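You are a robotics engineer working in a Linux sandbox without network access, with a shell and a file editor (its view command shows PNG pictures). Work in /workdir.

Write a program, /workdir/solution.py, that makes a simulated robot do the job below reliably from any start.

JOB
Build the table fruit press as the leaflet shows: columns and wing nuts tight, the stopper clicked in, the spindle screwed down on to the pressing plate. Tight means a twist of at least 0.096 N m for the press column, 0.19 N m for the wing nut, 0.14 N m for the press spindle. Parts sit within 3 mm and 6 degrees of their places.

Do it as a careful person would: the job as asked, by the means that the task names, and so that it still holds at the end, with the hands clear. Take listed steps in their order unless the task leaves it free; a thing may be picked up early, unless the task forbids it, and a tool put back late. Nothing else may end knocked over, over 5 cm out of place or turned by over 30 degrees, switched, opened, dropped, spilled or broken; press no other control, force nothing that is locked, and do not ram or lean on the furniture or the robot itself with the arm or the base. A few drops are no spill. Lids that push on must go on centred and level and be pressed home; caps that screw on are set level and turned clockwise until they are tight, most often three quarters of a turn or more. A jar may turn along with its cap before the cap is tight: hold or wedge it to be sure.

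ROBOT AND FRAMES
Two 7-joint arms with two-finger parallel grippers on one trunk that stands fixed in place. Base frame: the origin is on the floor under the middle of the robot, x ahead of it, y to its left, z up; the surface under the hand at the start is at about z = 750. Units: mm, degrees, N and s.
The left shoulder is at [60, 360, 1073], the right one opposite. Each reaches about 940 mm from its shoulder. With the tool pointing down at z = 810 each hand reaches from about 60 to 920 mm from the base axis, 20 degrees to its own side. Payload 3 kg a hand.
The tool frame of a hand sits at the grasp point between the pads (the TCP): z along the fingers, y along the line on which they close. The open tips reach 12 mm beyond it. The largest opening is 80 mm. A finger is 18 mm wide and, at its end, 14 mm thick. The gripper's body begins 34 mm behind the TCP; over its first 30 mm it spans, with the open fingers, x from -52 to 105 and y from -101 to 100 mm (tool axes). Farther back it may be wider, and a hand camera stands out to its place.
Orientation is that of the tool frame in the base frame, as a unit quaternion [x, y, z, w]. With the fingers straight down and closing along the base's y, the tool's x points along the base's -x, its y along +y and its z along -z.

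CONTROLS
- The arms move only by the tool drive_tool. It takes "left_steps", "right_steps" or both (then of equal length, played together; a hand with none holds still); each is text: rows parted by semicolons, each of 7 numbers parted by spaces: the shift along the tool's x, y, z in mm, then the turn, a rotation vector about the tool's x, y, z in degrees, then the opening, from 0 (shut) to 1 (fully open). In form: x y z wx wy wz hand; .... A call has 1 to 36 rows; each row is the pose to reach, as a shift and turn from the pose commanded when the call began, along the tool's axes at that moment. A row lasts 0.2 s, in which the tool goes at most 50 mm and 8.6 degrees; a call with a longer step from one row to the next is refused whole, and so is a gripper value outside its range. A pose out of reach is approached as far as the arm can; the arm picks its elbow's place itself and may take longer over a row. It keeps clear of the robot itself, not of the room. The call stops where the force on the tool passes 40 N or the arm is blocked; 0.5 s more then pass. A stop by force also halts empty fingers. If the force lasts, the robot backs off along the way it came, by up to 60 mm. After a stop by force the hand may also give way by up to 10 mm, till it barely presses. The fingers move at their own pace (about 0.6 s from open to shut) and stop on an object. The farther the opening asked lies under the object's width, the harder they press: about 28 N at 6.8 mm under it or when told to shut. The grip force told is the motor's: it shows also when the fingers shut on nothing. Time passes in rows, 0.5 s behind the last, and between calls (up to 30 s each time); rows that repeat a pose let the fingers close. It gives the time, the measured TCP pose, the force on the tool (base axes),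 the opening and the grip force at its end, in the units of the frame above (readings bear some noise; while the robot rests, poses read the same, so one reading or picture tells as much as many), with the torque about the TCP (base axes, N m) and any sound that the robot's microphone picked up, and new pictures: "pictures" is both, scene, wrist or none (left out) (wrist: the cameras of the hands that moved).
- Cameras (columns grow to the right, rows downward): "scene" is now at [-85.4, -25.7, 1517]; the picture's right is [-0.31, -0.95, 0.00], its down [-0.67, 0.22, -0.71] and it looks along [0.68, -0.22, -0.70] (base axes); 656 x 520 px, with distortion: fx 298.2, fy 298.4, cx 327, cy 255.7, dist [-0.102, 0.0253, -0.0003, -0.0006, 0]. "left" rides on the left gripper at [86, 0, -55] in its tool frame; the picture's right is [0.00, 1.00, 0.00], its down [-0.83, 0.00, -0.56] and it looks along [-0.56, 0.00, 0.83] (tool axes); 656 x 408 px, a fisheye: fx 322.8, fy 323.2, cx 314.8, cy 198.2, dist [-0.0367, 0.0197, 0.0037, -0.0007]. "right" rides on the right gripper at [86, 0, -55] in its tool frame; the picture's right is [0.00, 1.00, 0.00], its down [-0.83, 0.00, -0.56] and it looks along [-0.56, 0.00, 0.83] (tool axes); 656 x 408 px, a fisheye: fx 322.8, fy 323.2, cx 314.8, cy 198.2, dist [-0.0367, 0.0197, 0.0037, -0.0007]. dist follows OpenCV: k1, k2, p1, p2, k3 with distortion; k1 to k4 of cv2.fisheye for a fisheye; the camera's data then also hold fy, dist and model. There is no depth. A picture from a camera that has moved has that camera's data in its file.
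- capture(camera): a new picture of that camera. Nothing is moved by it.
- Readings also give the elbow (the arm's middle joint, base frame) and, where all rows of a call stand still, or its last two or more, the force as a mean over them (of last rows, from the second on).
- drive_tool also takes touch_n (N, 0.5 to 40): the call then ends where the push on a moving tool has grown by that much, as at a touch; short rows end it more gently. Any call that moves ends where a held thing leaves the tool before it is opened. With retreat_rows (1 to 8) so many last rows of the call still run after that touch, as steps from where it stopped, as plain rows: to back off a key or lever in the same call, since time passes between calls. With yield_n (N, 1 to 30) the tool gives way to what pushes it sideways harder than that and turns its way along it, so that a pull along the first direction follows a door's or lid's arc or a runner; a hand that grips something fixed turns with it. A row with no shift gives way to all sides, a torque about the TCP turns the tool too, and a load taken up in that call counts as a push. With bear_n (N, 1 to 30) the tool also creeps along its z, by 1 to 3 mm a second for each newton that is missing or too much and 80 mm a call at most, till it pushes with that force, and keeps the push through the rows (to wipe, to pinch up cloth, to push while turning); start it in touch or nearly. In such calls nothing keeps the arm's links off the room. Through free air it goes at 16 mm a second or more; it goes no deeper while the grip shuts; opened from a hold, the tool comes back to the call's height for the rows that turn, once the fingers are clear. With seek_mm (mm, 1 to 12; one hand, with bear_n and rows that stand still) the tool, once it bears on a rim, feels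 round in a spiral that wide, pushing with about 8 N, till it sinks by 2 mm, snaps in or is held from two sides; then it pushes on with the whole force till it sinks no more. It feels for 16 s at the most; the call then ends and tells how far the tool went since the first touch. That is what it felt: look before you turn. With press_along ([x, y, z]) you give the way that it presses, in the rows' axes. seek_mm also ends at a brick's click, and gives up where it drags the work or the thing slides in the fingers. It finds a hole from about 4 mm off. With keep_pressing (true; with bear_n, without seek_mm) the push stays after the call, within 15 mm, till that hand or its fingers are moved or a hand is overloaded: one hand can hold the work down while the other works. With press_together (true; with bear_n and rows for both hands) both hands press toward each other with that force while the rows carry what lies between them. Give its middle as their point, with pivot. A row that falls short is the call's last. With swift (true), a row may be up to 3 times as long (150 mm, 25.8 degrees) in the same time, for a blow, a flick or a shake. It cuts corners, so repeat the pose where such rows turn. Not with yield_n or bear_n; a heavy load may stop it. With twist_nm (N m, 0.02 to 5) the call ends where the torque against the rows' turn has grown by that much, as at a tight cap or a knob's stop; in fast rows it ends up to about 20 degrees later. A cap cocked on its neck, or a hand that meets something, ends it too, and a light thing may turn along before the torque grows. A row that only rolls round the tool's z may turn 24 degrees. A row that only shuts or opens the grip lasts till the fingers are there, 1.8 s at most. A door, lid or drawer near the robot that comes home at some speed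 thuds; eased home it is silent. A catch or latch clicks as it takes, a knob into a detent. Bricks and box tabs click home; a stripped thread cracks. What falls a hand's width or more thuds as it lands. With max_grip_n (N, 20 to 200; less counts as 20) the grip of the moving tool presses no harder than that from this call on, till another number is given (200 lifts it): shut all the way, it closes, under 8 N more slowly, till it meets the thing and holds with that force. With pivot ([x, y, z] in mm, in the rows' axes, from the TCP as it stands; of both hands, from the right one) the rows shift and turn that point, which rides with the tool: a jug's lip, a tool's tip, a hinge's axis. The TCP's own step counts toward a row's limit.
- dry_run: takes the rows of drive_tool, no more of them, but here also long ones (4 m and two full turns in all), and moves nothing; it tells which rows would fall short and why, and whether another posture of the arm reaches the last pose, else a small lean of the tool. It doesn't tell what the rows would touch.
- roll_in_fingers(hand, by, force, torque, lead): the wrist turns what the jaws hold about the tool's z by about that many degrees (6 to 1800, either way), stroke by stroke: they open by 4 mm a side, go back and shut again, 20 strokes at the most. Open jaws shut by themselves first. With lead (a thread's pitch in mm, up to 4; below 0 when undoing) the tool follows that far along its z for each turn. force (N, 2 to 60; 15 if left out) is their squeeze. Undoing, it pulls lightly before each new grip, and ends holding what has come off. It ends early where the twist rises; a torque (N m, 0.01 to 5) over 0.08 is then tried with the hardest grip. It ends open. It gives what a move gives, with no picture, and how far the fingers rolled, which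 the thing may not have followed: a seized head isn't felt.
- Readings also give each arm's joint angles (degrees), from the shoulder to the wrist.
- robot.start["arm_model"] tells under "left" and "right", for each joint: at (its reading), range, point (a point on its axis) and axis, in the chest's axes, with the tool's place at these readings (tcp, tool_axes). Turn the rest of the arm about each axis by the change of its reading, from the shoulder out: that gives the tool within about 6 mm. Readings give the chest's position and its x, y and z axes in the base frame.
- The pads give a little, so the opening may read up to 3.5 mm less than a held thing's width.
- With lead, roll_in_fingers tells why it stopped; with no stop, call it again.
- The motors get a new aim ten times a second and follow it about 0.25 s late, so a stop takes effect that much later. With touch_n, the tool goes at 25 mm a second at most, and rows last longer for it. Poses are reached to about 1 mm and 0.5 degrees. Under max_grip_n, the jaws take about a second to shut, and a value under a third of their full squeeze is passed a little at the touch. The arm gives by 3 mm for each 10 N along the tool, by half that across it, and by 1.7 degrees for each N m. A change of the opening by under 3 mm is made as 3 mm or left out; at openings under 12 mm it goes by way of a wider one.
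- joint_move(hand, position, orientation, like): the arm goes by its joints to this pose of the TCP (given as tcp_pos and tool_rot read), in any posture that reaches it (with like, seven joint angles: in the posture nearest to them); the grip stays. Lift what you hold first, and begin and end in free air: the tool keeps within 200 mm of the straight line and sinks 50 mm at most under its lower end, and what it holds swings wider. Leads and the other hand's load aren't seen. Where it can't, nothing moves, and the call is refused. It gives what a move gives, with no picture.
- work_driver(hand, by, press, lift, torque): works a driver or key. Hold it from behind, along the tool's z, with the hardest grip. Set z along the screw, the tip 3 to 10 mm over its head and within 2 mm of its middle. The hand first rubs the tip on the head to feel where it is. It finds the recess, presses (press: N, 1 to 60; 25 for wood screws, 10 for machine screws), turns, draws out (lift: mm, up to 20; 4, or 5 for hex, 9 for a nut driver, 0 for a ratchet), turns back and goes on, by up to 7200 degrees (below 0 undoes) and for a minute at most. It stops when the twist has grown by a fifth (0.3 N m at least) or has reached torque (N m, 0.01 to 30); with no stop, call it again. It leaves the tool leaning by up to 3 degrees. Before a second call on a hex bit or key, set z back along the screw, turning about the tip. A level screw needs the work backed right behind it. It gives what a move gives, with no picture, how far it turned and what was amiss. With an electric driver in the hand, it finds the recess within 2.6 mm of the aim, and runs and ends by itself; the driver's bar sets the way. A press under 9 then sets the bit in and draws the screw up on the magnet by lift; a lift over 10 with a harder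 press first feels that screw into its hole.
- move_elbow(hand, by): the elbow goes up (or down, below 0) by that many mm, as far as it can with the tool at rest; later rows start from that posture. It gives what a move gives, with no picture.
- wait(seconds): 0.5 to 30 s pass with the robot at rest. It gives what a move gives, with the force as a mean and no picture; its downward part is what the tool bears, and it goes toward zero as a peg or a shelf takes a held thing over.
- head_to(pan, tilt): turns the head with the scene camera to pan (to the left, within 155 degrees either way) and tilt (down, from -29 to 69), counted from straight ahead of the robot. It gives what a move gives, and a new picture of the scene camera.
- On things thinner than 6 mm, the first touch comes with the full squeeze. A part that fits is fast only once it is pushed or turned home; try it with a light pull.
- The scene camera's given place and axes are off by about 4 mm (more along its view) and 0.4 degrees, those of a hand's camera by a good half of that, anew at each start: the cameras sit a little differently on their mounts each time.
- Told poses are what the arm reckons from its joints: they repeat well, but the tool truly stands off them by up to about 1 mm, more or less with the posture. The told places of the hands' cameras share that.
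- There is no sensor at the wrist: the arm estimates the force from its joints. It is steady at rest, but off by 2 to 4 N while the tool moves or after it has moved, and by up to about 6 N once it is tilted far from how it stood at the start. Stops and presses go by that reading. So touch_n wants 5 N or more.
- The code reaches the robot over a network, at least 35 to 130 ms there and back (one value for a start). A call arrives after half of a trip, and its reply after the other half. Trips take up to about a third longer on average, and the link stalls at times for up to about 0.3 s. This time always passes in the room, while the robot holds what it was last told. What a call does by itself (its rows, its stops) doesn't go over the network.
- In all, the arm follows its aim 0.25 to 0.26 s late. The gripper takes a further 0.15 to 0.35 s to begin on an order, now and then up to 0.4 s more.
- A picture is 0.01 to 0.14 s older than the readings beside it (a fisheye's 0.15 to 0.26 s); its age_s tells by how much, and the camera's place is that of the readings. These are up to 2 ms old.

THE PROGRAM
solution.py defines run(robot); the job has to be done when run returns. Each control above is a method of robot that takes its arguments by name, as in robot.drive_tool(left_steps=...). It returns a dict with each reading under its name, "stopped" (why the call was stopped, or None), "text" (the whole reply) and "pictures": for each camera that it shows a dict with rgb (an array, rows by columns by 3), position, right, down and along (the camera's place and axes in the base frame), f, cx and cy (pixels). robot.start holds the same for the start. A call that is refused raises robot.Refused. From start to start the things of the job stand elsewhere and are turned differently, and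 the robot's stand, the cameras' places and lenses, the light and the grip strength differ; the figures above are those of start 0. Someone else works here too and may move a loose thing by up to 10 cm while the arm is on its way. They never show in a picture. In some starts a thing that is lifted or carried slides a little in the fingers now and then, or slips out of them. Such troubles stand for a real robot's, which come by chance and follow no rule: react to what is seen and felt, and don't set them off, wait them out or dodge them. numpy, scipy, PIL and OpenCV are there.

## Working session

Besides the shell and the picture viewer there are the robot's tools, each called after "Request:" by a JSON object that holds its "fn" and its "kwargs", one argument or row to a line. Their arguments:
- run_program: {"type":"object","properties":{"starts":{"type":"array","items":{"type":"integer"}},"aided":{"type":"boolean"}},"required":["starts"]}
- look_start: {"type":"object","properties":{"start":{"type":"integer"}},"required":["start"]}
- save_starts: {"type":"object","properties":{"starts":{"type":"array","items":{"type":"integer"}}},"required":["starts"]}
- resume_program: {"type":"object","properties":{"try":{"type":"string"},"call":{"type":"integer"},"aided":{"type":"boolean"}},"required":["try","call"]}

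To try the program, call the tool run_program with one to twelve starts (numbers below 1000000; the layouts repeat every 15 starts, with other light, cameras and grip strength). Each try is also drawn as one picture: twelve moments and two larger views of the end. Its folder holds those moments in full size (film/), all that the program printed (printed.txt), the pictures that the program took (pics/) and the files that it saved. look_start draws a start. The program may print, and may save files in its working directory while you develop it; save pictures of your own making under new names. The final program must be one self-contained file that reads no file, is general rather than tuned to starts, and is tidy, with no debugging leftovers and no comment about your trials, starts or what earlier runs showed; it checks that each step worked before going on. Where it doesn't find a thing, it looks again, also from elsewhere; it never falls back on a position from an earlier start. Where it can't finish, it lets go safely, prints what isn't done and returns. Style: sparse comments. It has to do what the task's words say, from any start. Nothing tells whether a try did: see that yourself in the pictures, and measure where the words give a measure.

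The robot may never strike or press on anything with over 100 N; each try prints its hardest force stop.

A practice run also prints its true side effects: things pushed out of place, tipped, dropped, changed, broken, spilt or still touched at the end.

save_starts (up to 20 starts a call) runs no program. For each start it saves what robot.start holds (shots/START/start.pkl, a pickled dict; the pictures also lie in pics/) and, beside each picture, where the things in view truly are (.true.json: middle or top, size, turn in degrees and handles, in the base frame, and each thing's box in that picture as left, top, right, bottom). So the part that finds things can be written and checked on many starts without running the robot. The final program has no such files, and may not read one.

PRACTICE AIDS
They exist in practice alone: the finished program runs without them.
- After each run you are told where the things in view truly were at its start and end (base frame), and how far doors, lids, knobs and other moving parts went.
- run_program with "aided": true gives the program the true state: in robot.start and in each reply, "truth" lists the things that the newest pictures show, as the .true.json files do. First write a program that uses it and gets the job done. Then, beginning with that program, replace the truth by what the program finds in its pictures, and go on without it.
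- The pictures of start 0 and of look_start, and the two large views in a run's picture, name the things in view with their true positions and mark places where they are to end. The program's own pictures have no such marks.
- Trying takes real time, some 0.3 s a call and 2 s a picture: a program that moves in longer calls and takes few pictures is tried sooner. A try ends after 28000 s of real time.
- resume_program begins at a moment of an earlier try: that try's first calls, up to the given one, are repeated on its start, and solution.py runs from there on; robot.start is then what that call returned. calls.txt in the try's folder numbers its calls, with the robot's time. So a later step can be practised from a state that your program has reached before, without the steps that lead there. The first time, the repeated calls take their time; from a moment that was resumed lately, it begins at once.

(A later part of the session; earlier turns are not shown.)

```bash
cd /workdir; cat src/50_job.py
```

```text
# ---------------------------------------------------------------- the job

SURVEY = {'right': [(170, -20), (130, -190), (130, -360), (20, -470), (-90, -350), (-90, -190), (-130, -20)],
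          'left': [(-50, 280), (-100, 150), (130, 130), (130, 330), (-50, 300)]}
PECKS = [(0, 0), (0, 1.3), (0, -1.3), (1.2, 0), (-1.2, 0), (1.2, 1.5), (-1.2, 1.5), (-1.2, -1.5), (1.2, -1.5),
         (0, 2.8), (0, -2.8)]
SPIRAL = [0.56 * np.sqrt(k) * heading(137.5 * k)[:2] for k in range(20)]
DROOP = 0.15  # How far a load may sag, for each millimetre that it reaches beyond the fingers.
PATIENCE = 2400  # Seconds after which no new try is begun.


class Job:
    def __init__(self, robot):
        self.robot = robot
        self.right, self.left = self.arms = Arm(robot, 'right'), Arm(robot, 'left')
        self.base, self.board, self.leaflet = None, None, Thing(LEAFLET, None)
        self.fixed, self.parts = [], []

    def things(self, *but):
        return [thing for thing in self.fixed + self.parts if thing.pose is not None and thing not in but]

    # Moving and looking

    def park(self, arm):
        if norm((arm.pose - arm.home)[:3, 3]) > 30:
            self.go(arm, arm.home, arm.opening)

    def go(self, arm, goal, opening, then=()):
        """Goes up, across and down, as high as the things on the way ask for, in a posture that also suits what follows."""
        points = np.r_[tips(max(opening, arm.opening, arm.gap)), BODY][::2]
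        if arm.load:
            held = carry(arm.hold, arm.load.shape.points[::3])
            points = np.r_[points, held + DROOP * np.outer(norm(held[:, :2], axis=1), Z)]
        pace, relief = (45, 15) if arm.load else (70, 19), Relief(self.things())
        for unwound in (False, True):
            if unwound or not arm.load and not arm.elbow_is_up():
                arm.unwind()
            up, over = overpass(arm, arm.aim, goal, relief, points)
            way = [up, over, goal, *then]
            if passes(arm, arm.joints, way, relief) < len(way) or not arm.can_pass(way):
                continue
            rising = arm.steps(arm.aim, [up, up], *pace) if up[2, 3] > arm.aim[2, 3] + 2 else []
            poses = arm.steps(up, [over, over, goal] if over[2, 3] > goal[2, 3] + 2 else [goal], *pace) + [goal] * 2
            if arm.drive(rising + poses, [arm.opening] * len(rising) + [opening] * len(poses), 8, swift=True):
                miss = inverse(arm.aim) @ arm.pose
                arm.aim = arm.aim @ nudge(0.5 * np.r_[miss[:3, 3], rotvec(miss[:3, :3])])
                return
            if arm.stopped:
                arm.shift(25 * Z)
                break
        arm.shun(goal)
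        raise Trouble('the %s arm did not get there' % arm.side)

    def travel(self, arm, goal, opening, then=()):
        self.park(self.left if arm is self.right else self.right)
        self.go(arm, goal, opening, then)

    def look(self, target, count=1, distance=200, arms=None, earlier=()):
        """Views of a point from several sides."""
        views, relief = [], Relief(self.things())
        for _ in range(count):
            choices = [(*viewpoint(arm, target, distance, relief, [*earlier, *views]), arm) for arm in arms or self.arms]
            cost, pose, arm = min(choices, key=lambda one: one[0] + norm((one[1] - one[2].pose)[:3, 3]) / 300)
            if np.isfinite(cost):
                self.travel(arm, pose, 80)
                views.append(arm.view())
        return views

    def survey(self, arm, earlier=()):
        views = []
        for x, y in SURVEY[arm.side]:
            target = carry(self.board.pose, (x, y, 8))
            near = [view for view in [*earlier, *views] if norm(view.project(target) - view.centre) < 60]
            views += self.look(target, 1, 250, [arm], near)
        return views

    # Finding things

    def lay_out(self, board):
        """Puts down what the kit has at set places on its board."""
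        self.board = Thing(BOARD, board)
        self.fixed = [self.base, self.board, self.leaflet, Thing(LABEL, board), Thing(TABLE, board @ frame((-174, 0, -12)))]
        homes = {'column': PINS[:2], 'slat': SLOTS[::-1], 'bar': [RISERS], 'nut': [None] * 2}
        self.parts = [Part(kind, None if home is None else board @ home)
                      for kind in KINDS.values() for home in homes.get(kind.name, [None])]

    def find_bench(self):
        picture = self.robot.start['pictures']['scene']
        for pan in (-10, -35, 15, None):
            scene = View(picture)
            at, score = red_disc(scene, 795)
            if score > 0.5:
                break
            if pan is None:
                raise Trouble('the base of the press is not in sight')
            for arm in self.arms:
                self.park(arm)
            picture = self.robot.head_to(pan=pan, tilt=45)['pictures']['scene']
        self.base = Thing(BASE, frame((*at[:2], 762)))
        self.lay_out(self.base.pose)
        self.measure_leaflet(self.base.pose @ frame((265, 0, -12)), [scene], 24,
                             grid(np.arange(-70, 71, 10), np.arange(-400, 401, 10)), 8)

    def measure_leaflet(self, pose, views, degrees, shifts, blur):
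        others = self.things(self.leaflet)
        for view in views:
            view.explain(others)
        pose = slide(LEAFLET, [spun(pose, Z, a) for a in range(-degrees, degrees + 1, 3)], shifts, views, blur)
        self.leaflet.pose = fit(LEAFLET, pose, views, others, (15, 15, 0.1, 0.1, 0.1, 4), pose, (10, 8, 6, 4, 3))

    def measure_base(self):
        """Finds the base and the mounting error of the right hand's camera together."""
        views = []
        for _ in range(3):
            views += self.look(carry(self.base.pose, 30 * Z), 4, 235, [self.right], views)
            find_fingers(views)
            for view in views:
                view.explain([])
            turns = [spun(self.base.pose, Z, a) for a in range(-8, 9, 4)]
            pose = slide(BASE, turns, grid(*[np.arange(-40, 41, 4)] * 2), views, 4)
            spread = (10, 10, 8, 0.01, 0.01, 5)
            pose = fit(BASE, pose, views, [], spread, pose, (8, 6, 4), None, 500)
            pose = fit(BASE, pose, views, [], spread, pose, (4, 3, 3, 2, 2), LENS_SPREAD, 500)
            if agreement(BASE, pose, views, []) > 0.2:
                self.base, self.right.lens = Thing(BASE, pose), inverse(views[0].told) @ views[0].pose
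                self.lay_out(pose)
                return views
        raise Trouble('the base of the press is not clear to see')

    def take_stock(self):
        self.find_bench()
        views = self.measure_base() + self.survey(self.right)
        board = self.board.pose
        self.lay_out(fit(BOARD, board, views, self.things(self.board), (1.5, 1.5, 0.01, 0.01, 0.01, 1), board, most=800))
        lefts = self.survey(self.left)
        find_fingers(lefts)
        board = self.board.pose
        self.lay_out(fit(BOARD, board, lefts, self.things(self.board), (0.5, 0.5, 0.3, 0.01, 0.01, 0.1), board,
                         (6, 4, 3, 2, 2), LENS_SPREAD, 800))
        self.left.lens = inverse(lefts[0].told) @ lefts[0].pose
        views += lefts
        self.measure_leaflet(self.leaflet.pose, views, 6, grid(np.arange(-70, 71, 5), np.arange(-30, 31, 5)), 5)
        for name in ('hoop', 'plate', 'spindle', 'nut', 'stopper'):
            for part in self.of_kind(name):
                score, pose = locate(part.kind, views, self.things())
                part.pose = pose if score > 0.6 * part.kind.least else None
                if score < part.kind.least + 0.03:
                    self.attempt(self.find, part)

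    def of_kind(self, name):
        return [part for part in self.parts if part.kind.name == name]

    def find(self, part):
        """Looks closely at a part where it was last, and else searches the table for it."""
        kind, surveys, found = part.kind, [], [(0, None, [])]
        if part.pose is not None:
            part.last_seen, part.hints = part.middle, [*part.hints, part.pose]
        part.in_stand, last = False, part.last_seen
        for search in range(4):
            near = last
            if search % 2 or last is None:
                surveys += self.survey(self.right, surveys) + self.survey(self.left, surveys)
                pose = locate(kind, surveys[-12:], self.things(part))[1]
                near = None if pose is None else carry(pose, kind.shape.middle)
            if near is not None:
                found.append(self.close_in(part, near))
            score, pose, views = best_of(found)
            if score > kind.least * (1 - 0.13 * search):
                part.pose, part.views, part.hints = pose, views, []
                part.seat = self.seat_under(part)
                return
        part.pose = None
        raise Trouble('it is not to be found')

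    def close_in(self, part, near):
        """How well close views show a part near a point, less a little for the way that it has come; its pose; the views."""
        kind, views, hints = part.kind, [], part.hints
        for _ in range(3):
            views = views[-2:] + self.look(near, 2, earlier=views)
            score, pose = locate(kind, views, self.things(part), near, hints)
            middle = near if pose is None else carry(pose, kind.shape.middle)
            score -= 0 if part.last_seen is None else min(norm(middle - part.last_seen) / 3000, 0.04)
            elsewhere = score > 0.7 * kind.least and norm(middle - near) > 30
            if not elsewhere and (score > kind.least + 0.05 or len(views) > 2):
                break
            if score > 0.7 * kind.least:
                near, hints = middle, [*part.hints, pose]
        return score, pose, views

    def seat_under(self, part):
        """The free seat in which a part stands, if any."""
        goals = places(part.kind, self.base, part.kind.seats, self.things(part))
        return next((goal for goal in goals if norm((self.base.pose @ goal.local - part.pose)[:2, 3]) < 3
                     and abs(rotvec((inverse(self.base.pose @ goal.local) @ part.pose)[:3, :3])[2]) < 9
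                     and self.sits(part, goal, False)), None)

    def sits(self, part, goal, home):
        """Whether a part's pose is that of its seat: right home, or else on the way there."""
        seat, kind = self.base.pose @ goal.local, part.kind
        height, lean = (part.pose - seat)[2, 3] + kind.travel, norm(between(part.pose[:3, 2], seat[:3, 2]))
        turned = 0 if kind.rounded or kind.thread else wrap(bearing(part.pose[:3, 0]) - bearing(seat[:3, 0]), 180)
        slack = 0 if home else kind.travel + 1 + 3 * (kind.shape is STOPPER)
        return (-3.5 < height < 2.2 + slack and lean < (4.5 if home or not slack > 1 else 12) and abs(turned) < 5
                and norm((part.pose - seat)[:2, 3]) < (2.5 if home else 4))

    def inspect(self, part, views):
        """Sets the pose of a part that was put in its seat to what the views show; tells whether they show it."""
        seat, kind = self.base.pose @ part.seat.local, part.kind
        pose = frame((*seat[:2, 3], part.pose[2, 3]), turn(Z, bearing(part.pose[:3, 0])))
        rivals = [pose] + [spun(pose, heading(a), lean) for lean in (5, 10, 18) for a in range(0, 360, 45)]
        if not kind.rounded:
            rivals += [spun(pose, Z, a) for a in (range(-90, 90, 5) if kind.thread else range(-20, 21, 4))]
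        if part.shape is BAR:
            rivals += [spun(pose, Z, a, (0, y, 0)) for a in range(-24, 25) for y in (-105, 105)]
        rises, others = np.outer(np.arange(-6, part.seat.depth + 8, 1.5), Z), self.things(part)
        for view in views:
            view.explain(others)
        fits = [fit(part.shape, start, views, others, (0.5, 0.5, 2, 1.5, 1.5, 3), frame(pose[:3, 3]), (5, 3, 2, 2))
                for start in (pose, slide(part.shape, rivals, rises, views, 0.8))]
        score, found = best_of((agreement(part.shape, one, views, others) - price, one) for one, price in zip(fits, (0, 0.06)))
        seen = score > min(0.5 * kind.least, 0.12) and (found - seat)[2, 3] > -3 - kind.travel
        part.pose = found if seen else pose
        return seen

    # Carrying parts

    def plan(self, part, later=None, **options):
        """The next leg for a part, one that the arm is known to get through."""
        now, leg, shunned = self.things(part), None, [list(arm.shunned) for arm in self.arms]
        for _ in range(8):
            leg = route(self.arms, part, self.base, self.board, now, later or now, **options)
            snag = leg and self.rehearse(leg, Relief(now))
            if snag is None:
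                break
            leg.arm.shun(snag, 30)
            leg = None
        self.right.shunned, self.left.shunned = shunned
        return leg

    def rehearse(self, leg, relief):
        """The end of a leg that the arm would not get to, if any. It is unwound where that helps."""
        arm = leg.arm
        self.park(self.left if arm is self.right else self.right)
        take, leave = leg.source @ leg.grasp.pose, leg.goal.host.pose @ leg.goal.local @ leg.grasp.pose
        way = [*overpass(arm, arm.aim, take @ BACK, relief, BODY[::4]), take @ BACK, take,
               *overpass(arm, take, leave, relief, BODY[::4]), leave, arm.in_reach(leave @ BACK)]
        if not arm.elbow_is_up() or passes(arm, arm.joints, way, relief) < len(way):
            count = 1 + passes(arm, READY, way[1:], relief)
            if count < len(way):
                return leave if count > 4 else take
            arm.unwind()
        return None if arm.can_pass(way[1:]) else leave if arm.can_pass(way[1:5]) else take

    def pick(self, part, leg):
        arm, grasp = leg.arm, leg.grasp
        taking = inverse(part.pose) @ leg.source @ grasp.pose
        self.travel(arm, part.pose @ taking @ BACK, grasp.opening, [part.pose @ taking])
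        view, others = arm.view(), self.things(part)
        spread = (1.5, 1.5, 0.01, 1.5, 1.5, 2) if part.in_stand else (2, 2, 0.01, 0.01, 0.01, 4)
        pose = fit(part.shape, part.pose, [view] + part.views, others, spread, frame(part.pose[:3, 3]), (6, 4, 3, 2))
        if not view.still_shows(Thing(part.shape, pose), others) and norm(part.middle - part.doubted) > 4:
            part.doubted = part.middle
            raise Trouble('it is no longer where it was')
        part.pose, tool = pose, pose @ taking
        self.lower_round(arm, tool, grasp)
        arm.shut(grasp.width - 6 if grasp.rough else 80)
        askew = arm.stopped or not -4 < arm.gap - grasp.width < 2.5
        if askew:
            arm.shun(tool)
            if arm.stopped or not (grasp.rough and part.shape in (NUT, STOPPER) and 2 < arm.gap < grasp.opening - 1):
                arm.fingers(grasp.opening)
                raise Trouble('the fingers did not shut on it')
            grasp = grasp._replace(width=arm.gap)
        slip = inverse(arm.pose) @ tool
        arm.hold = nudge(np.r_[slip[:3, 3] * [1, 0, 1], rotvec(slip[:3, :3]) * Y]) @ inverse(grasp.pose)
< truncated lines 278-362 >
...     raise Trouble('it does not go in')

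    def let_go(self, arm, goal=None):
        part = arm.load
        part.pose = goal.host.pose @ goal.local if goal and goal.depth else arm.pose @ arm.hold
        part.in_stand = bool(goal and goal.depth and goal.host is self.board)
        arm.load = None
        arm.fingers(arm.grasp.opening)
        self.back_off(arm)

    @staticmethod
    def back_off(arm):
        arm.move(arm.in_reach(arm.aim @ BACK), rest=2)

    def transfer(self, part, leg):
        arm, goal = leg.arm, leg.goal
        self.pick(part, leg)
        part.hints.append(goal.host.pose @ goal.local)
        self.put(arm, goal)
        part.hints = []
        if goal.host is self.base:
            part.seat = goal
            if part.kind.thread:
                return self.screw(arm, part)
        self.let_go(arm, goal)

    # Fastening

    def screw(self, arm, part, turned=0):
        """Turns a part that sits on its thread, stroke by stroke, till it is tight.

        The wrist reads twists roughly, so what they exceed a loose part's by is summed up as `proof`.
        """
        thread, seat = part.kind.thread, self.base.pose @ part.seat.local
        grip = seat[:3, 3] + (part.kind.grips[0].point[2] + 3.3) * Z
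        arm.load, part.pose = None, arm.pose @ arm.hold
        if tilt(arm.aim @ frame(rot=DOWN)) > 1.5 or norm((arm.pose[:3, 3] - grip)[:2]) > 1.5:
            arm.fingers(thread.opening)
            arm.move(upright(grip - thread.sunk(turned) * Z, arm.split(arm.aim)[6]))
        for _ in range(45):
            before = arm.posture(arm.aim)[2]
            room = before + thread.stroke / 2
            if room < 25:
                self.wind_back(arm, part, grip - thread.sunk(turned) * Z)
                continue
            late = part.proof > 0 or turned + room > thread.degrees - 330
            angle = 10 if part.proof and not part.kind.rounded else room - 7 * late
            twists = self.stroke(arm, thread, angle, thread.sunk(turned + angle) - thread.sunk(turned), late)
            turned += before - arm.posture(arm.aim)[2]
            missed = arm.gap < part.kind.grips[0].width - 3
            arm.fingers(thread.opening)
            part.pose = frame(seat[:3, 3] - thread.sunk(turned) * Z, turn(Z, bearing((arm.pose @ arm.hold)[:3, 0])))
            if twists and not missed:
                twist = np.mean([thread.limit if twist is None else twist - arm.twist for twist in twists])
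                part.proof = max(0, part.proof + twist - thread.loose)
            part.fast = part.proof > 0.2
            if part.fast or missed or turned > thread.degrees + 1100:
                break
        self.back_off(arm)
        if not part.fast:
            raise Trouble('it does not get tight')

    @staticmethod
    def stroke(arm, thread, angle, sink, late):
        """Grips and turns. Late in the thread, or after a stop, a slow bit follows.

        Gives the twists read then, with None for a stop at the limit.
        """
        poses = [arm.aim] * (3 if arm.opening else 0) + arm.rolled(arm.aim, angle, sink, 15 if late else 23.5)
        free = arm.drive(poses, [0] * len(poses), 8, swift=True, twist_nm=thread.limit)
        if not free and not any(word in arm.stopped for word in ('torque', 'twist')):
            raise Trouble('the hand was stopped while it turned')
        if free and not late:
            return []
        twists = [None] if not free else [arm.twist] if angle > 40 else []
        arm.drive(arm.rolled(arm.aim, 7, 0, 2.5), [0] * 3, 8, twist_nm=0.8)
        return twists + [arm.twist]

    @staticmethod
    def wind_back(arm, part, grip):
        thread = part.kind.thread
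        if not arm.opening:
            arm.fingers(thread.opening)
        back = thread.stroke / 2 - arm.posture(arm.aim)[2] if part.kind.rounded else thread.stroke
        poses = arm.rolled(arm.aim, -back, 0, 23.5)
        end = upright(grip, arm.split(poses[-1])[6])
        poses = [moved(pose, thread.lift * Z) for pose in [arm.aim] * 2 + poses + [end]] if thread.lift else poses[:-1]
        if not arm.drive(poses + [end], [thread.opening] * (len(poses) + 1), 8, swift=True):
            raise Trouble('the hand was stopped while it went back')

    def best_hand(self, part, at, yaws, opening):
        """The best placed arm, if any, and its pose for fingers that point down at a part."""
        relief = Relief(self.things(part))
        tools = np.array([upright(at, yaw) for yaw in yaws])
        checks = [(tips(opening), 2, 1, np.inf), (BODY, 9, 5, np.inf)]
        costs = np.array([charge(strain(arm, tools, relief, 35), tools, relief, checks)
                          + abs(arm.posture(tools)[2] - arm.posture(arm.aim)[2]) / 400
                          + norm(arm.pose[:3, 3] - at) / 300 for arm in self.arms])
        side, yaw = np.unravel_index(costs.argmin(), costs.shape)
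        return self.arms[side] if costs.min() < np.inf else None, tools[yaw]

    def reach_for(self, part, at, yaws, opening):
        arm, tool = self.best_hand(part, at, yaws, opening)
        if not arm:
            raise Trouble('no hand gets at it')
        self.travel(arm, tool @ frame(-22 * Z), opening)
        return arm, tool

    def screw_on(self, part):
        """Takes up a part again that is on its thread but not yet tight."""
        seat = self.base.pose @ part.seat.local
        at = np.r_[seat[:2, 3], part.pose[2, 3] + part.kind.grips[0].point[2] + 3.3]
        yaws = bearing(part.pose[:3, 0]) + np.arange(0, 360, 15 if part.kind.rounded else 180)
        arm, tool = self.reach_for(part, at, yaws, part.kind.thread.opening)
        if arm.feel((tool - arm.pose)[:3, 3], 7):
            raise Trouble('the fingers met something')
        arm.hold = inverse(arm.pose) @ part.pose
        self.screw(arm, part, part.kind.thread.degrees * np.clip((seat - part.pose)[2, 3] / part.kind.thread.travel, 0, 1))

    def click_in(self, part):
        """Presses on the stopper with the shut fingers, harder and harder, till it clicks."""
        top = carry(self.base.pose @ part.seat.local, 38.4 * Z)
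        arm, tool = self.reach_for(part, top + 12 * Z, range(0, 360, 15), 0)
        arm.feel((tool - arm.pose)[:3, 3] - 6 * Z, 7)
        for newtons in (14, 22, 30):
            if not arm.clicked:
                arm.bear(newtons)
        if not arm.clicked:
            arm.shift(-6 * Z, step=1)
        arm.aim = arm.pose
        self.back_off(arm)
        arm.fingers(60)
        part.proof += 1
        part.fast = arm.clicked or part.proof > 2
        if not part.fast:
            part.seat = None
            raise Trouble('no click was heard')

    # Seeing it through

    def advance(self, part):
        """Does the next thing that a part needs."""
        if not part.seat:
            self.make_ready(part)
        if not part.seat:
            for arm in self.arms:
                arm.clicked = False
            leg = self.plan(part)
            self.transfer(part, leg) if leg else self.clear_round(part)
        while part.seat and not part.done:
            part.fast |= part.shape is STOPPER and any(arm.clicked for arm in self.arms)
            ready = part.fast or not (part.kind.thread or part.shape is STOPPER)
            if self.confirm(part, ready):
                part.done = ready
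                if not ready:
                    self.screw_on(part) if part.kind.thread else self.click_in(part)
                continue
            part.fast, part.proof = False, 0
            if not self.sits(part, part.seat, False) or not part.kind.thread:
                part.seat = None
            raise Trouble('it does not sit right')

    def make_ready(self, part):
        """Finds a loose part. A nut that lies on one wing is tipped on to both, where it can be gripped safely."""
        if not part.in_stand:
            self.find(part)
        for _ in range(3):
            if not on_one_wing(part):
                return
            out = heading(bearing(part.pose[:3, 2]))
            arm, tool = self.best_hand(part, part.middle + 18.5 * out + 8.2 * Z, bearing(out) + np.array([0, 180]), 22)
            if not arm:
                return
            self.travel(arm, tool @ BACK, 22)
            arm.move(moved(tool, 14 * Z - 7 * out), rest=2)
            arm.feel(8.5 * out - 17 * Z, 5, 2.5)
            self.back_off(arm)
            part.pose = spun(part.pose, X, 34 * np.sign(part.pose[2, 1]), NUT.middle)
            self.find(part)

    def confirm(self, part, home):
        """Whether a part sits in its seat, as seen from where the hand is or, in doubt, from two more sides."""
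        arm = min(self.arms, key=lambda one: norm(one.pose[:3, 3] - part.middle))
        views, pose = [arm.view()], part.pose
        if self.inspect(part, views) and self.sits(part, part.seat, home):
            return True
        part.pose = pose
        views += self.look(part.middle, 2, 170, earlier=views)
        return self.inspect(part, views) and self.sits(part, part.seat, home)

    def clear_round(self, part):
        """Moves away a loose part that keeps the hands from this one, or else slides this one out."""
        loose = [other for other in self.parts if other is not part and other.pose is not None and not other.seat]
        for other in sorted(loose, key=lambda one: norm(one.middle - part.middle) - one.shape.radius)[:4]:
            rest = self.things(part, other)
            if route(self.arms, part, self.base, self.board, rest, rest):
                return self.set_aside(other, away_from=part.middle)
        self.drag(part)

    def drag(self, part):
        way = draw_out(self.arms, part, Relief(self.things(part)))
        if not way:
            raise Trouble('no hand gets at it')
        arm, start, end = way
        self.travel(arm, start @ BACK, 0, [start, end])
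        arm.shun(start)
        arm.move(moved(start, 8 * Z))
        arm.feel(-14 * Z, step=2.5)
        arm.bear(6, end[:3, 3] - start[:3, 3])
        arm.aim = arm.pose
        arm.shift(8 * Z)
        self.back_off(arm)
        part.hints, part.pose = [part.pose], moved(part.pose, (end - start)[:3, 3])

    def set_aside(self, part, **options):
        self.make_ready(part)
        leg = self.plan(part, direct=False, **options)
        if not leg:
            raise Trouble('the %s can not be moved' % part.kind.name)
        self.transfer(part, leg)

    def make_room(self):
        """Lays parts down elsewhere that no hand would get at once the press has grown."""
        built = []
        for part in self.parts:
            if part.pose is not None and part.shape not in (COLUMN, SLAT):
                later = self.fixed + built + [one for one in self.parts[len(built) + 1:] if one.pose is not None]
                for _ in range(3):
                    leg = route(self.arms, part, self.base, self.board, later, later)
                    if not built or leg and leg.cost < 19 and not on_one_wing(part):
                        break
                    self.attempt(self.set_aside, part, later=later)
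                    if part.pose is None:
                        break
            seats = places(part.kind, self.base, part.kind.seats, built)
            built.append(Thing(part.shape, self.base.pose @ seats[0].local))

    def attempt(self, step, part, **options):
        """Tries a step; after trouble the hands are left empty and clear."""
        try:
            step(part, **options)
        except Exception as trouble:
            print('%s: %s' % (part.kind.name, trouble))
            part.in_stand = False
            for arm in self.arms:
                self.free_hand(arm)

    def free_hand(self, arm):
        for put_away in (self.lay_down, self.lay_down, self.lower_here):
            part = arm.load
            try:
                if part:
                    arm.check_load()
                    put_away(arm)
            except Dropped:
                part.last_seen, arm.load = carry(arm.pose @ arm.hold, part.shape.middle), None
                part.last_seen[2] = min(part.last_seen[2], Relief(self.things()).height(part.last_seen, 5) + 15)
            except Exception as trouble:
                print('%s, while laying it down: %s' % (part.kind.name, trouble))
        if arm.pose[2, 3] < 1050:
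            arm.aim = arm.pose
            arm.fingers(min(80, arm.gap + 14) if arm.opening == 0 else arm.opening)
            self.back_off(arm)

    def lower_here(self, arm):
        arm.aim = arm.pose
        arm.feel(-max(1, 3 - Relief(self.fixed).rise(carry(arm.pose @ arm.hold, arm.load.shape.points))) * Z)
        self.let_go(arm)

    def lay_down(self, arm):
        """Puts what a hand holds where it can be taken up again."""
        kind, things = arm.load.kind, self.things()
        relief, down = Relief(things), downward(arm.load.hints[0])
        goals = stands(kind, self.board, things)
        for rest, _ in kind.rests:
            rest = nearest_rest(kind, rest, down)
            bare = sorted(spots(kind, rest, self.board, relief, arm.pose[:3, 3]), key=lambda goal: goal.cost)
            goals += [goal._replace(cost=goal.cost + 3) for goal in leaning(kind, bare[:1000], down)]
        poses = np.array([goal.host.pose @ goal.local for goal in goals])
        costs = prices(arm, [arm.grasp], poses, True, relief, 30)[0] + [goal.cost for goal in goals]
        if not np.isfinite(costs.min()):
            raise Trouble('there is no room for it')
        goal = goals[costs.argmin()]
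        self.put(arm, goal)
        self.let_go(arm, goal)

    def mount(self, parts):
        """Mounts the parts of one kind; one that gives trouble waits till the others are in."""
        while not all(part.done for part in parts):
            part = min((part for part in parts if not part.done), key=lambda one: one.tries // 3)
            if part.tries == 12 or max(arm.time for arm in self.arms) > PATIENCE:
                raise Trouble('the %s could not be mounted' % part.kind.name)
            part.tries += 1
            self.attempt(self.advance, part)

    def review(self):
        """A last look at the whole press. The hoop hides and holds the slats."""
        views = self.look(carry(self.base.pose, 110 * Z), 4, 230)
        for part in self.parts:
            if part.shape is not SLAT and self.inspect(part, views):
                part.done = self.sits(part, part.seat, False)


def run(robot):
    job = Job(robot)
    try:
        job.take_stock()
        job.make_room()
        for name in KINDS:
            job.mount(job.of_kind(name))
        job.review()
    except Exception as trouble:
        print('Stopped:', trouble)
    for arm in job.arms:
        try:
            job.park(arm)
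        except (Trouble, robot.Refused) as trouble:
            print('Not parked:', trouble)
    undone = [part.kind.name for part in job.parts if not part.done] if job.parts else list(KINDS)
    print('Not done: ' + ', '.join(undone) if undone else 'The press is built.')
```

```bash
cd /workdir; cat src/10_motion.py
```

```text
"""Builds the table fruit press in the order of its leaflet."""
import collections
import functools
import itertools

import cv2
import numpy as np
from scipy.ndimage import gaussian_filter1d
from scipy.spatial.transform import Rotation

X, Y, Z = np.eye(3)
DOWN = np.diag([-1.0, 1.0, -1.0])
norm, inverse = np.linalg.norm, np.linalg.inv


class Trouble(Exception):
    """A step went wrong and may be tried again after a new look."""


class Dropped(Trouble):
    """The part left the fingers."""


# ---------------------------------------------------------------- geometry

def turn(axis, degrees):
    return Rotation.from_rotvec(np.multiply(axis, degrees), degrees=True).as_matrix()


def rotvec(matrix):
    return Rotation.from_matrix(matrix).as_rotvec(degrees=True)


def dot(a, b):
    return (a * b).sum(-1)


def unit(vectors):
    return vectors / np.maximum(norm(vectors, axis=-1, keepdims=True), 1e-9)


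def best_of(scored):
    return max(scored, key=lambda one: one[0])


def frame(at=(0, 0, 0), rot=np.eye(3)):
    pose = np.eye(4)
    pose[:3, :3], pose[:3, 3] = rot, at
    return pose


def carry(pose, points):
    """Points given in a pose's frame, or in that of each of many poses."""
    if pose.ndim > 2:
        return points @ pose[:, :3, :3].transpose(0, 2, 1) + pose[:, None, :3, 3]
    return np.asarray(points, float) @ pose[:3, :3].T + pose[:3, 3]


def nudge(change):
    return frame(change[:3], turn(change[3:], 1))


def spun(pose, axis, degrees, about=(0, 0, 0)):
    """A pose turned about a line that is given in its own frame."""
    return pose @ frame(about, turn(axis, degrees)) @ frame(np.negative(about))


def moved(pose, shift):
    return frame(pose[:3, 3] + shift, pose[:3, :3])


def at_height(pose, z):
    return moved(pose, (z - pose[2, 3]) * Z)


def heading(degrees):
    return turn(Z, degrees)[:, 0]


def bearing(vector):
    return np.degrees(np.arctan2(vector[1], vector[0]))


def wrap(degrees, period=360):
    return (degrees + period / 2) % period - period / 2


def between(a, b):
    """The shortest rotation from direction a to direction b, as a rotation vector."""
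    axis = np.cross(a, b)
    return axis * np.degrees(np.arctan2(norm(axis), np.dot(a, b))) / max(norm(axis), 1e-12)


def tilt(pose):
    return norm(between(pose[:3, 2], Z))


def downward(pose):
    return -pose[2, :3]


def upright(at, yaw):
    return frame(at, turn(Z, yaw) @ DOWN)


# ---------------------------------------------------------------- arms

READY = np.array([0.0, 20, 0, 90, 0, 70, 0])
GIRTH = np.array([30, 30, 46, 52, 57, 36, 36, 57, 57])


def links(tool, wrist, forearm, left):
    """The middles of balls, with the radii GIRTH, that stand for the arm from the flange to the forearm."""
    y, z, at = np.moveaxis(tool[..., :3, 1:], -1, 0)
    return np.stack([at - 130 * z + 60 * y, at - 130 * z - 60 * y, at - 207 * z, wrist, wrist + 82 * left,
                     *[wrist - back * forearm + aside * left for back, aside in ((85, 80), (155, 80), (215, 0), (300, 0))]], -2)


class Arm:
    """One arm. Rows count from the commanded pose, so that pose is tracked as `aim`.

    `load` is the part in the fingers, `hold` its pose in the tool's frame, `lens` the camera's mounting error.
    `shunned` are tool poses that went wrong, each with what it costs to go near it again.
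    """

    def __init__(self, robot, side):
        self.robot, self.side = robot, side
        self.model = {key: np.array(value) for key, value in robot.start['arm_model'][side].items()}
        self.chest = frame(robot.start['chest position'], np.transpose(robot.start['chest axes']))
        self.shoulder, self.mirror = carry(self.chest, self.model['point'][0]), np.sign(self.model['axis'][0, 2])
        self.mid_roll = -self.mirror * self.model['range'][6].mean()
        self.home = upright((380, np.copysign(540, self.shoulder[1]), 1100), 0)
        self.load = self.hold = self.first_hold = self.grasp = None
        self.lens, self.clicked, self.shunned = np.eye(4), False, []
        self.read(robot.start)
        self.aim, self.opening = self.pose, self.gap

    def read(self, reply):
        side = self.side
        self.pose = frame(reply[side + '_tcp_pos'], Rotation.from_quat(reply[side + '_tool_rot']).as_matrix())
        self.gap, self.time = reply[side + '_finger_gap'], reply['time']
        self.joints, self.twist = np.array(reply[side + '_joint angles']), reply[side + '_ft_torque'][2]
        self.stopped = reply['stopped'] or ''
        self.clicked |= any(sound in str(reply.get('heard')) for sound in ('snap', 'click'))

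    def shun(self, pose, price=4):
        self.shunned.append((pose, price))

    def view(self):
        return View(self.robot.capture(camera=self.side)['pictures'][self.side], self.lens, self.gap)

    def chain(self, joints):
        """The tool's pose at these joint angles, and for each joint a point on its axis and that axis."""
        pose, points, axes = self.chest, [], []
        for change, point, axis in zip(joints - self.model['at'], self.model['point'], self.model['axis']):
            points.append(carry(pose, point))
            axes.append(pose[:3, :3] @ axis)
            pose = spun(pose, axis, change, point)
        return pose @ frame(self.model['tcp'], self.model['tool_axes'].T), np.array(points), np.array(axes)

    def follow(self, joints, poses):
        """How the arm takes a way, with the least motion of its joints: their angles and the links at each pose."""
        tool, points, axes = self.chain(joints)
        for pose in poses:
            slopes = np.c_[np.radians(np.cross(axes, tool[:3, 3] - points)), axes]
            lack = np.r_[(pose - tool)[:3, 3], rotvec(pose[:3, :3] @ tool[:3, :3].T)]
            joints = joints + slopes @ np.linalg.solve(slopes.T @ slopes + 0.005 * np.eye(6), lack)
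            tool, points, axes = self.chain(joints)
            yield joints, links(tool, points[4], self.mirror * axes[4], axes[5])

    def posture(self, poses):
        """With the elbow up: the wrist's distance, its outward bend, its roll from the middle, and the links."""
        x, y, z, at = np.moveaxis(poses[..., :3, :], -1, 0)
        hub = at - 207 * z - self.shoulder
        wrist = hub - 88 * unit(hub - dot(hub, z)[..., None] * z)
        far, out = norm(wrist, axis=-1), unit(wrist * [1, 1, 0])

        def sloping(angle):
            return out * np.cos(angle)[..., None] + Z * np.sin(angle)[..., None]

        slope = np.arctan2(wrist[..., 2], dot(wrist, out))
        slope -= np.arccos(np.clip((far ** 2 + 393 ** 2 - 327 ** 2) / (786 * far), -1, 1))
        bend = np.degrees(np.arcsin(np.clip(dot(z, sloping(slope + np.radians(78))), -1, 1)))
        forearm = sloping(np.maximum(slope - np.radians(12), np.arctan2(z[..., 2], dot(z, out)) + np.radians(15)))
        roll = wrap(np.degrees(np.arctan2(-dot(forearm, y), -dot(forearm, x))) - self.mid_roll)
        left = unit(np.cross(forearm, z))
        wrist = self.shoulder + hub - 88 * np.cross(z, left)
        return far, bend, roll, links(poses, wrist, sloping(slope - np.radians(12)), left)

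    def in_reach(self, pose):
        return moved(pose, 1.1 * max(0, self.posture(pose)[0] - 713) * unit((self.shoulder - pose[:3, 3]) * [1, 1, 0]))

    def split(self, pose):
        """Place, lean and yaw of a pose, the yaw wound as the wrist has to wind it."""
        lean = between(-Z, pose[:3, 2])
        yaw = bearing(-(turn(lean, 1).T @ pose[:3, 0]))
        wound = bearing(pose[:3, 3] - self.shoulder) + self.mid_roll + self.posture(pose)[2]
        return np.r_[pose[:3, 3], lean, wound + wrap(yaw - wound)]

    def steps(self, start, goals, step, degrees):
        poses, old = [], self.split(start)
        for goal in goals:
            new = self.split(goal)
            change = new - old
            count = max(1, int(np.ceil(max(norm(change[:3]) / step, norm(change[3:]) / degrees) - 1e-6)))
            states = [old + change * k / count for k in range(1, count + 1)]
            poses += [frame(state[:3], turn(state[3:6], 1) @ turn(Z, state[6]) @ DOWN) for state in states]
            old = new
        return poses

    def rows(self, poses, openings):
        lines, spin = [], np.zeros(3)
        for pose, opening in zip(poses, openings):
            step = inverse(self.aim) @ pose
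            short = rotvec(step[:3, :3])
            spin = min(short, short * (1 - 360 / max(norm(short), 1e-9)), key=lambda v: norm(v - spin))
            lines.append(' '.join('%.3f' % v for v in (*step[:3, 3], *spin, np.clip(opening / 80, 0, 1))))
        return {self.side + '_steps': ';'.join(lines)}

    def can_pass(self, goals):
        poses = self.steps(self.aim, goals, 150, 25)
        poses = poses if len(poses) <= 36 else self.steps(self.aim, goals, 300, 50)
        try:
            return 'fall short' not in self.robot.dry_run(**self.rows(poses, [self.opening] * len(poses)))['text']
        except self.robot.Refused:
            return True

    def check_load(self):
        if self.load and self.opening == 0 and ('left the tool' in self.stopped or self.gap < 0.4 * self.grasp.width):
            raise Dropped('it left the fingers')

    def drive(self, poses, openings, slack=4, **options):
        """Plays rows; tells whether the last one was reached."""
        if len(poses) > 36:
            return all(self.drive(poses[rows], openings[rows], slack, **options) for rows in (np.s_[:30], np.s_[30:]))
        self.read(self.robot.drive_tool(**self.rows(poses, openings), **options))
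        self.opening = openings[-1]
        miss = inverse(poses[-1]) @ self.pose
        reached = not self.stopped and max(norm(miss[:3, 3]), norm(rotvec(miss[:3, :3]))) < slack
        if 'on the row' in self.stopped and 'touch_n' in options:
            start, way = self.aim[:3, 3], unit(poses[-1][:3, 3] - self.aim[:3, 3])
            self.aim = moved(self.aim, way * dot(self.pose[:3, 3] - start, way))
        else:
            self.aim = poses[-1] if reached else self.pose
        self.check_load()
        return reached

    def move(self, goal, step=20, rest=0, **options):
        poses = self.steps(self.aim, [goal], step, 7) + [goal] * rest
        return self.drive(poses, [self.opening] * len(poses), **options)

    def shift(self, by, **options):
        return self.move(moved(self.aim, by), **options)

    def feel(self, by, newtons=6, step=4.5):
        """A guarded straight move; tells whether it touched."""
        return not self.shift(by, step=step, touch_n=newtons)

    def align(self, goal, point=(0, 0, 0)):
        """Goes to a pose, and on by what a point that rides with the tool then lacks."""
        self.move(goal, step=15)
        miss = carry(goal, point) - carry(self.pose, point)
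        if norm(miss[:2]) > 0.8:
            self.shift(miss * [1, 1, 0])

    def fingers(self, opening):
        self.drive([self.aim] * 2, [opening] * 2, np.inf)

    def shut(self, gently_to):
        """Shuts the fingers; down to an opening in short steps, so that a light part is not flicked round."""
        openings = [*np.arange(self.opening - 3.2, max(gently_to, 12), -3.2).repeat(3), 0, 0]
        self.drive([self.aim] * len(openings), openings, np.inf)

    def bear(self, newtons, stroke=None, **options):
        """Presses down, standing still or along a level stroke."""
        along, poses = [float(v) for v in self.aim[:3, :3].T @ -Z], [self.aim] * 4
        if stroke is not None:
            poses += self.steps(self.aim, [moved(self.aim, stroke)], 5, 7)
        rows = self.rows(poses, [self.opening] * len(poses))
        self.read(self.robot.drive_tool(**rows, bear_n=newtons, press_along=along, **options))
        self.aim = self.pose if self.stopped else at_height(self.aim, self.pose[2, 3] - 0.3 * newtons)
        self.check_load()

    def rolled(self, start, degrees, sink, rate):
        """Rows that turn about the tool's own axis, clockwise from above when it points down."""
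        count = int(np.ceil(abs(degrees) / rate))
        return [start @ frame(Z * sink * k / count, turn(Z, degrees * k / count)) for k in range(1, count + 1)]

    def elbow_is_up(self):
        return abs(self.chain(self.joints)[2][3, 2]) < 0.5 + norm(self.pose[:2, 2])

    def unwind(self):
        """Goes by the joints into a plain posture high over the table: the way out of a wound-up arm."""
        self.move(self.in_reach(at_height(self.aim, max(self.aim[2, 3], 1080))), step=40)
        self.read(self.robot.joint_move(hand=self.side, position=self.chain(READY)[0][:3, 3].tolist(),
                                        orientation=[0, 1, 0, 0], like=READY.tolist()))
        self.aim = self.pose
        self.check_load()
```

```bash
cd /workdir; sed -n 276,365p src/50_job.py
```

```text
        slip = inverse(arm.pose) @ tool
        arm.hold = nudge(np.r_[slip[:3, 3] * [1, 0, 1], rotvec(slip[:3, :3]) * Y]) @ inverse(grasp.pose)
        arm.load, arm.grasp, arm.first_hold = part, grasp, arm.hold
        part.pose, part.hints, part.views = None, [pose], []
        part.in_stand, part.fast, part.proof = False, False, 0
        arm.shift(24 * Z, step=12)
        if askew:
            raise Trouble('it turned in the fingers')

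    def lower_round(self, arm, tool, grasp):
        """Brings the open fingers to a pose; for a low grip, down to just over the ground."""
        arm.move(tool @ frame(-24 * Z))
        if arm.feel((tool - arm.pose)[:3, 3], 7):
            if norm((tool - arm.pose)[:3, 3]) > 2.5:
                arm.shun(tool)
                raise Trouble('the fingers met something')
            arm.shift(0.7 * Z)
        elif grasp.short and Relief(self.fixed).rise(carry(tool, tips(grasp.opening))) > -3.5:
            arm.shift((0.2 if arm.feel(-7 * Z, step=2.5) else 7) * Z)

    def see_load(self, arm, goal, price):
        """Looks whether the part has slid in the fingers, and where its goal is; tells how much that changed."""
        view, host, shape = arm.view(), goal.host, arm.load.shape
        before = (host.pose @ goal.local - arm.pose @ arm.hold)[:3, 3]
        pose = slid(shape, arm.pose @ arm.first_hold, arm.pose @ frame(3 * Z), view, price)
        arm.hold = inverse(arm.pose) @ pose
        if goal.depth:
            host.pose = fit(host.shape, host.first_pose, [view], self.things(host) + [Thing(shape, pose)],
                            (1.5, 1.5, 0.01, 0.01, 0.01, 0.7), host.pose, (6, 4, 3, 2), most=600)
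        return norm((host.pose @ goal.local - pose)[:3, 3] - before)

    @staticmethod
    def above(arm, goal, height, aside=(0, 0)):
        """The tool pose that holds the part this high over its goal."""
        return moved(goal.host.pose @ goal.local @ frame((*aside, 0)), height * Z) @ inverse(arm.hold)

    @staticmethod
    def left_to_go(arm, goal):
        return (arm.pose @ arm.hold - goal.host.pose @ goal.local)[2, 3]

    def enter(self, arm, goal):
        """Lowers the part into its goal, feeling for the way in; tells whether it went in."""
        kind = arm.load.kind
        if not goal.depth:
            arm.move(self.above(arm, goal, 6))
            return arm.feel(-22 * Z)
        pecks = {STOPPER: SPIRAL, SLAT: PECKS}.get(kind.shape)
        height, sill, rim = goal.depth + 3, min(0.6 * goal.depth, goal.depth - 3.5), 0
        for aside in pecks or PECKS[:1] * 2:
            arm.align(self.above(arm, goal, height, aside), arm.hold[:3, 3])
            touched = arm.feel(-(height + 6) * Z, step=3 if kind.shape is STOPPER else 4.5)
            if touched and not pecks and sill < self.left_to_go(arm, goal) < goal.depth + 6:
                rim = self.left_to_go(arm, goal)
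                arm.bear(8, seek_mm=3)
            left = self.left_to_go(arm, goal)
            if left < -3 or left > goal.depth + 10:
                break
            if touched and left < sill + 2 * (left < rim - 3):
                if kind.shape is STOPPER and goal.host is self.base:
                    arm.feel(-8 * Z, 20, 3)
                elif left > 1.5:
                    arm.feel(-(left + 4) * Z, 10)
                return True
            rim = max(rim, left)
            height = 2.5 + (max(left, goal.depth) if kind.shape is STOPPER else left)
        return False

    def put(self, arm, goal):
        cloud = carry(goal.host.pose @ goal.local, arm.load.shape.points)
        low = goal.depth + 10
        high = max(low, Relief(self.things()).rise(cloud, 9) + 10)
        self.travel(arm, self.above(arm, goal, high), 0, [self.above(arm, goal, 0)])
        for price in (0.09, 0.04, 0.02):
            for _ in range(3):
                change = self.see_load(arm, goal, price)
                if change < 2.5 and self.left_to_go(arm, goal) < low + 15:
                    break
                if change > 2.5:
                    arm.move(self.above(arm, goal, max(low, self.left_to_go(arm, goal))), rest=2)
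                else:
                    arm.move(self.above(arm, goal, self.left_to_go(arm, goal)))
                    if not arm.move(self.above(arm, goal, low), rest=2):
                        raise Trouble('it caught on the way down')
            if self.enter(arm, goal):
                return
            arm.shift(max(4, low - self.left_to_go(arm, goal)) * Z, rest=2)
        raise Trouble('it does not go in')

    def let_go(self, arm, goal=None):
        part = arm.load
```

```bash
cd /workdir; cat runs/030_start405/printed.txt | tail -30; grep -n "EV" runs/030_start405/log.txt | head -40; wc -l runs/030_start405/log.txt
```

```text
201 column: it does not go in
261 column, while laying it down: it does not go in
289 column, while laying it down: it does not go in
466 column: it is not to be found
649 column: it is not to be found
959 column: it is not to be found
1159 column: it is not to be found
1358 column: it is not to be found
1544 column: it is not to be found
1709 time cap
2:   0    0.0 EV0 fit:measure_leaflet LEAFLET 0.00 [ 883.7 -288.1  750. ] t0.0 y-2 d[-1.3  1.9  0. ] r[-0.  -0.  -1.5] 
17:  14   14.4 EV1 fit:measure_base BASE 0.00 [ 629.5 -209.3  763.2] t0.0 y-0 d[1.5 0.7 1.2] r[-0.   0.  -0.2] 
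18:  14   14.4 EV2 fit:measure_base BASE 0.00 [ 629.6 -209.1  761.1] t0.0 y-0 d[ 0.   0.2 -2.1] r[-0.   0.   0.1] 
41:  35   27.8 EV3 fit:take_stock BOARD 0.00 [ 629.  -209.2  761.1] t0.0 y0 d[-0.6 -0.1 -0. ] r[-0.   0.   0.1] 
59:  52   42.9 EV4 fit:take_stock BOARD 0.00 [ 628.7 -210.3  761.4] t0.0 y0 d[-0.3 -1.1  0.3] r[ 0.   0.  -0.1] 
60:  52   42.9 EV5 fit:measure_leaflet LEAFLET 0.00 [ 884.  -287.8  750. ] t0.0 y-1 d[ 0.3  0.3 -0. ] r[ 0.  -0.   0.5] 
61:  52   42.9 EV6 take_stock HOOP 0.41 [762.9 124.1 762.5] t1.0 y-43  
62:  52   42.9 EV7 take_stock PLATE 0.44 [ 791.5 -419.   761.4] t0.0 y-5  
63:  52   42.9 EV8 take_stock SPINDLE 0.43 [ 542.9 -595.4  766.8] t86.0 y-131  
64:  52   42.9 EV9 take_stock NUT 0.32 [ 517.2 -630.2  749.4] t0.0 y159  
65:  52   42.9 EV10 take_stock NUT 0.31 [ 705.7 -576.6  761.4] t0.0 y89  
66:  52   42.9 EV11 take_stock STOPPER 0.34 [ 498.2 -351.7  768.5] t86.0 y48  
82:  60   81.6 EV12 close_in STOPPER 0.42 [ 498.5 -351.6  768.5] t86.0 y49  
90:  64   89.2 EV13 fit:pick STOPPER 0.00 [ 498.2 -351.5  768.5] t86.0 y49 d[-0.2  0.1  0. ] r[-0. -0.  0.] 
102:  73  100.7 EV14 see_load STOPPER 0.09 [ 796.6 -543.4  779.4] t86.2 y-30 d[0. 0. 0.] r[0. 0. 0.] 
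119:  83  110.2 EV15 close_in STOPPER 0.42 [ 795.9 -543.2  768.5] t86.0 y-30  
129:  89  117.8 EV16 fit:pick STOPPER 0.00 [ 795.9 -543.2  768.5] t86.0 y-30 d[-0.  0.  0.] r[-0.   0.   0.1] 
141:  98  129.8 EV17 see_load STOPPER 0.09 [ 559.5 -208.5  811.7] t0.3 y-90 d[0. 0. 0.] r[0. 0. 0.] 
142:  98  129.8 EV18 fit:see_load BASE 0.00 [ 629.9 -209.2  761.1] t0.0 y0 d[ 0.4 -0.1  0. ] r[0.  0.  0.1] 
146: 101  131.9 EV19 see_load STOPPER 0.09 [ 558.8 -208.9  795.3] t0.2 y-90 d[0. 0. 0.] r[0. 0. 0.] 
147: 101  131.9 EV20 fit:see_load BASE 0.00 [ 630.2 -209.5  761.1] t0.0 y0 d[ 0.6 -0.4 -0. ] r[ 0.  -0.   0.3] 
161: 111  142.6 EV21 inspect STOPPER 0.25 [ 559.3 -209.7  784.4] t0.6 y-90 d[0.1 0.2 4.8] r[-0.6 -0.1  0. ] 
168: 117  147.4 EV22 inspect STOPPER 0.25 [ 559.  -209.7  779.2] t0.8 y-89 d[-0.2  0.1 -0.4] r[-0.5 -0.6  0.3] 
181: 121  151.3 EV23 fit:pick COLUMN 0.00 [ 614.6 -399.1  761.4] t0.3 y0 d[0.9 1.2 0. ] r[ 0.3 -0.   0.1] 
191: 128  159.1 EV24 see_load COLUMN 0.09 [ 630.8 -314.3  824.8] t0.1 y-135 d[0. 0. 0.] r[0. 0. 0.] 
192: 128  159.1 EV25 fit:see_load BASE 0.00 [ 629.4 -209.2  761.1] t0.0 y0 d[-0.1 -0.1 -0. ] r[-0.   0.   0.1] 
200: 133  162.9 EV26 see_load COLUMN 0.04 [ 632.1 -314.1  828.7] t0.3 y-135 d[0. 0. 0.] r[0. 0. 0.] 
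201: 133  162.9 EV27 fit:see_load BASE 0.00 [ 629.5 -209.4  761.1] t0.0 y0 d[-0.1 -0.3 -0. ] r[-0.   0.   0.1] 
209: 138  167.3 EV28 see_load COLUMN 0.02 [ 610.2 -336.1  832.7] t18.7 y-135 d[-22.5 -22.3   4.8] r[-13.7  13.8  -0.1] 
210: 138  167.3 EV29 fit:see_load BASE 0.00 [ 629.5 -209.3  761.1] t0.0 y-0 d[-0.  -0.2 -0. ] r[-0.  0.  0.] 
213: 140  169.0 EV30 see_load COLUMN 0.02 [ 619.6 -326.6  826.7] t10.0 y-135 d[-34.6 -34.4 -11.5] r[-21.2  21.2   0.1] 
214: 140  169.0 EV31 fit:see_load BASE 0.00 [ 629.5 -209.1  761.1] t0.0 y0 d[-0.1  0.  -0. ] r[-0.  0.  0.] 
217: 142  170.6 EV32 see_load COLUMN 0.02 [ 633.7 -312.6  820.2] t3.1 y-135 d[-29.9 -29.9 -25.8] r[-19.   19.1  -0.1] 
218: 142  170.6 EV33 fit:see_load BASE 0.00 [ 629.6 -209.1  761.1] t0.0 y-0 d[ 0.  0. -0.] r[-0.   0.  -0.1] 
238: 155  204.8 EV34 see_load COLUMN 0.09 [ 541.1 -479.5  782.2] t0.5 y-150 d[-36.9 -21.7 -20.9] r[-13.7  23.3  -0.1] 
239: 155  204.8 EV35 fit:see_load BOARD 0.00 [ 628.5 -209.3  761.4] t0.0 y0 d[-0.2  1.  -0. ] r[0.  0.  0.3] 
242: 157  206.2 EV36 see_load COLUMN 0.09 [ 542.4 -478.5  783.2] t1.4 y-150 d[-34.9 -20.5 -19.9] r[-12.9  22.   -0.1] 
243: 157  206.2 EV37 fit:see_load BOARD 0.00 [ 628.7 -209.4  761.4] t0.0 y0 d[-0.   0.9 -0. ] r[0.  0.  0.2] 
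246: 159  207.6 EV38 see_load COLUMN 0.09 [ 541.3 -478.7  782.6] t0.4 y-150 d[-35.1 -20.4 -20.2] r[-12.8  22.1  -0. ] 
247: 159  207.6 EV39 fit:see_load BOARD 0.00 [ 628.5 -209.1  761.4] t0.0 y0 d[-0.1  1.2 -0. ] r[0.  0.  0.3] 
1245 runs/030_start405/log.txt
```

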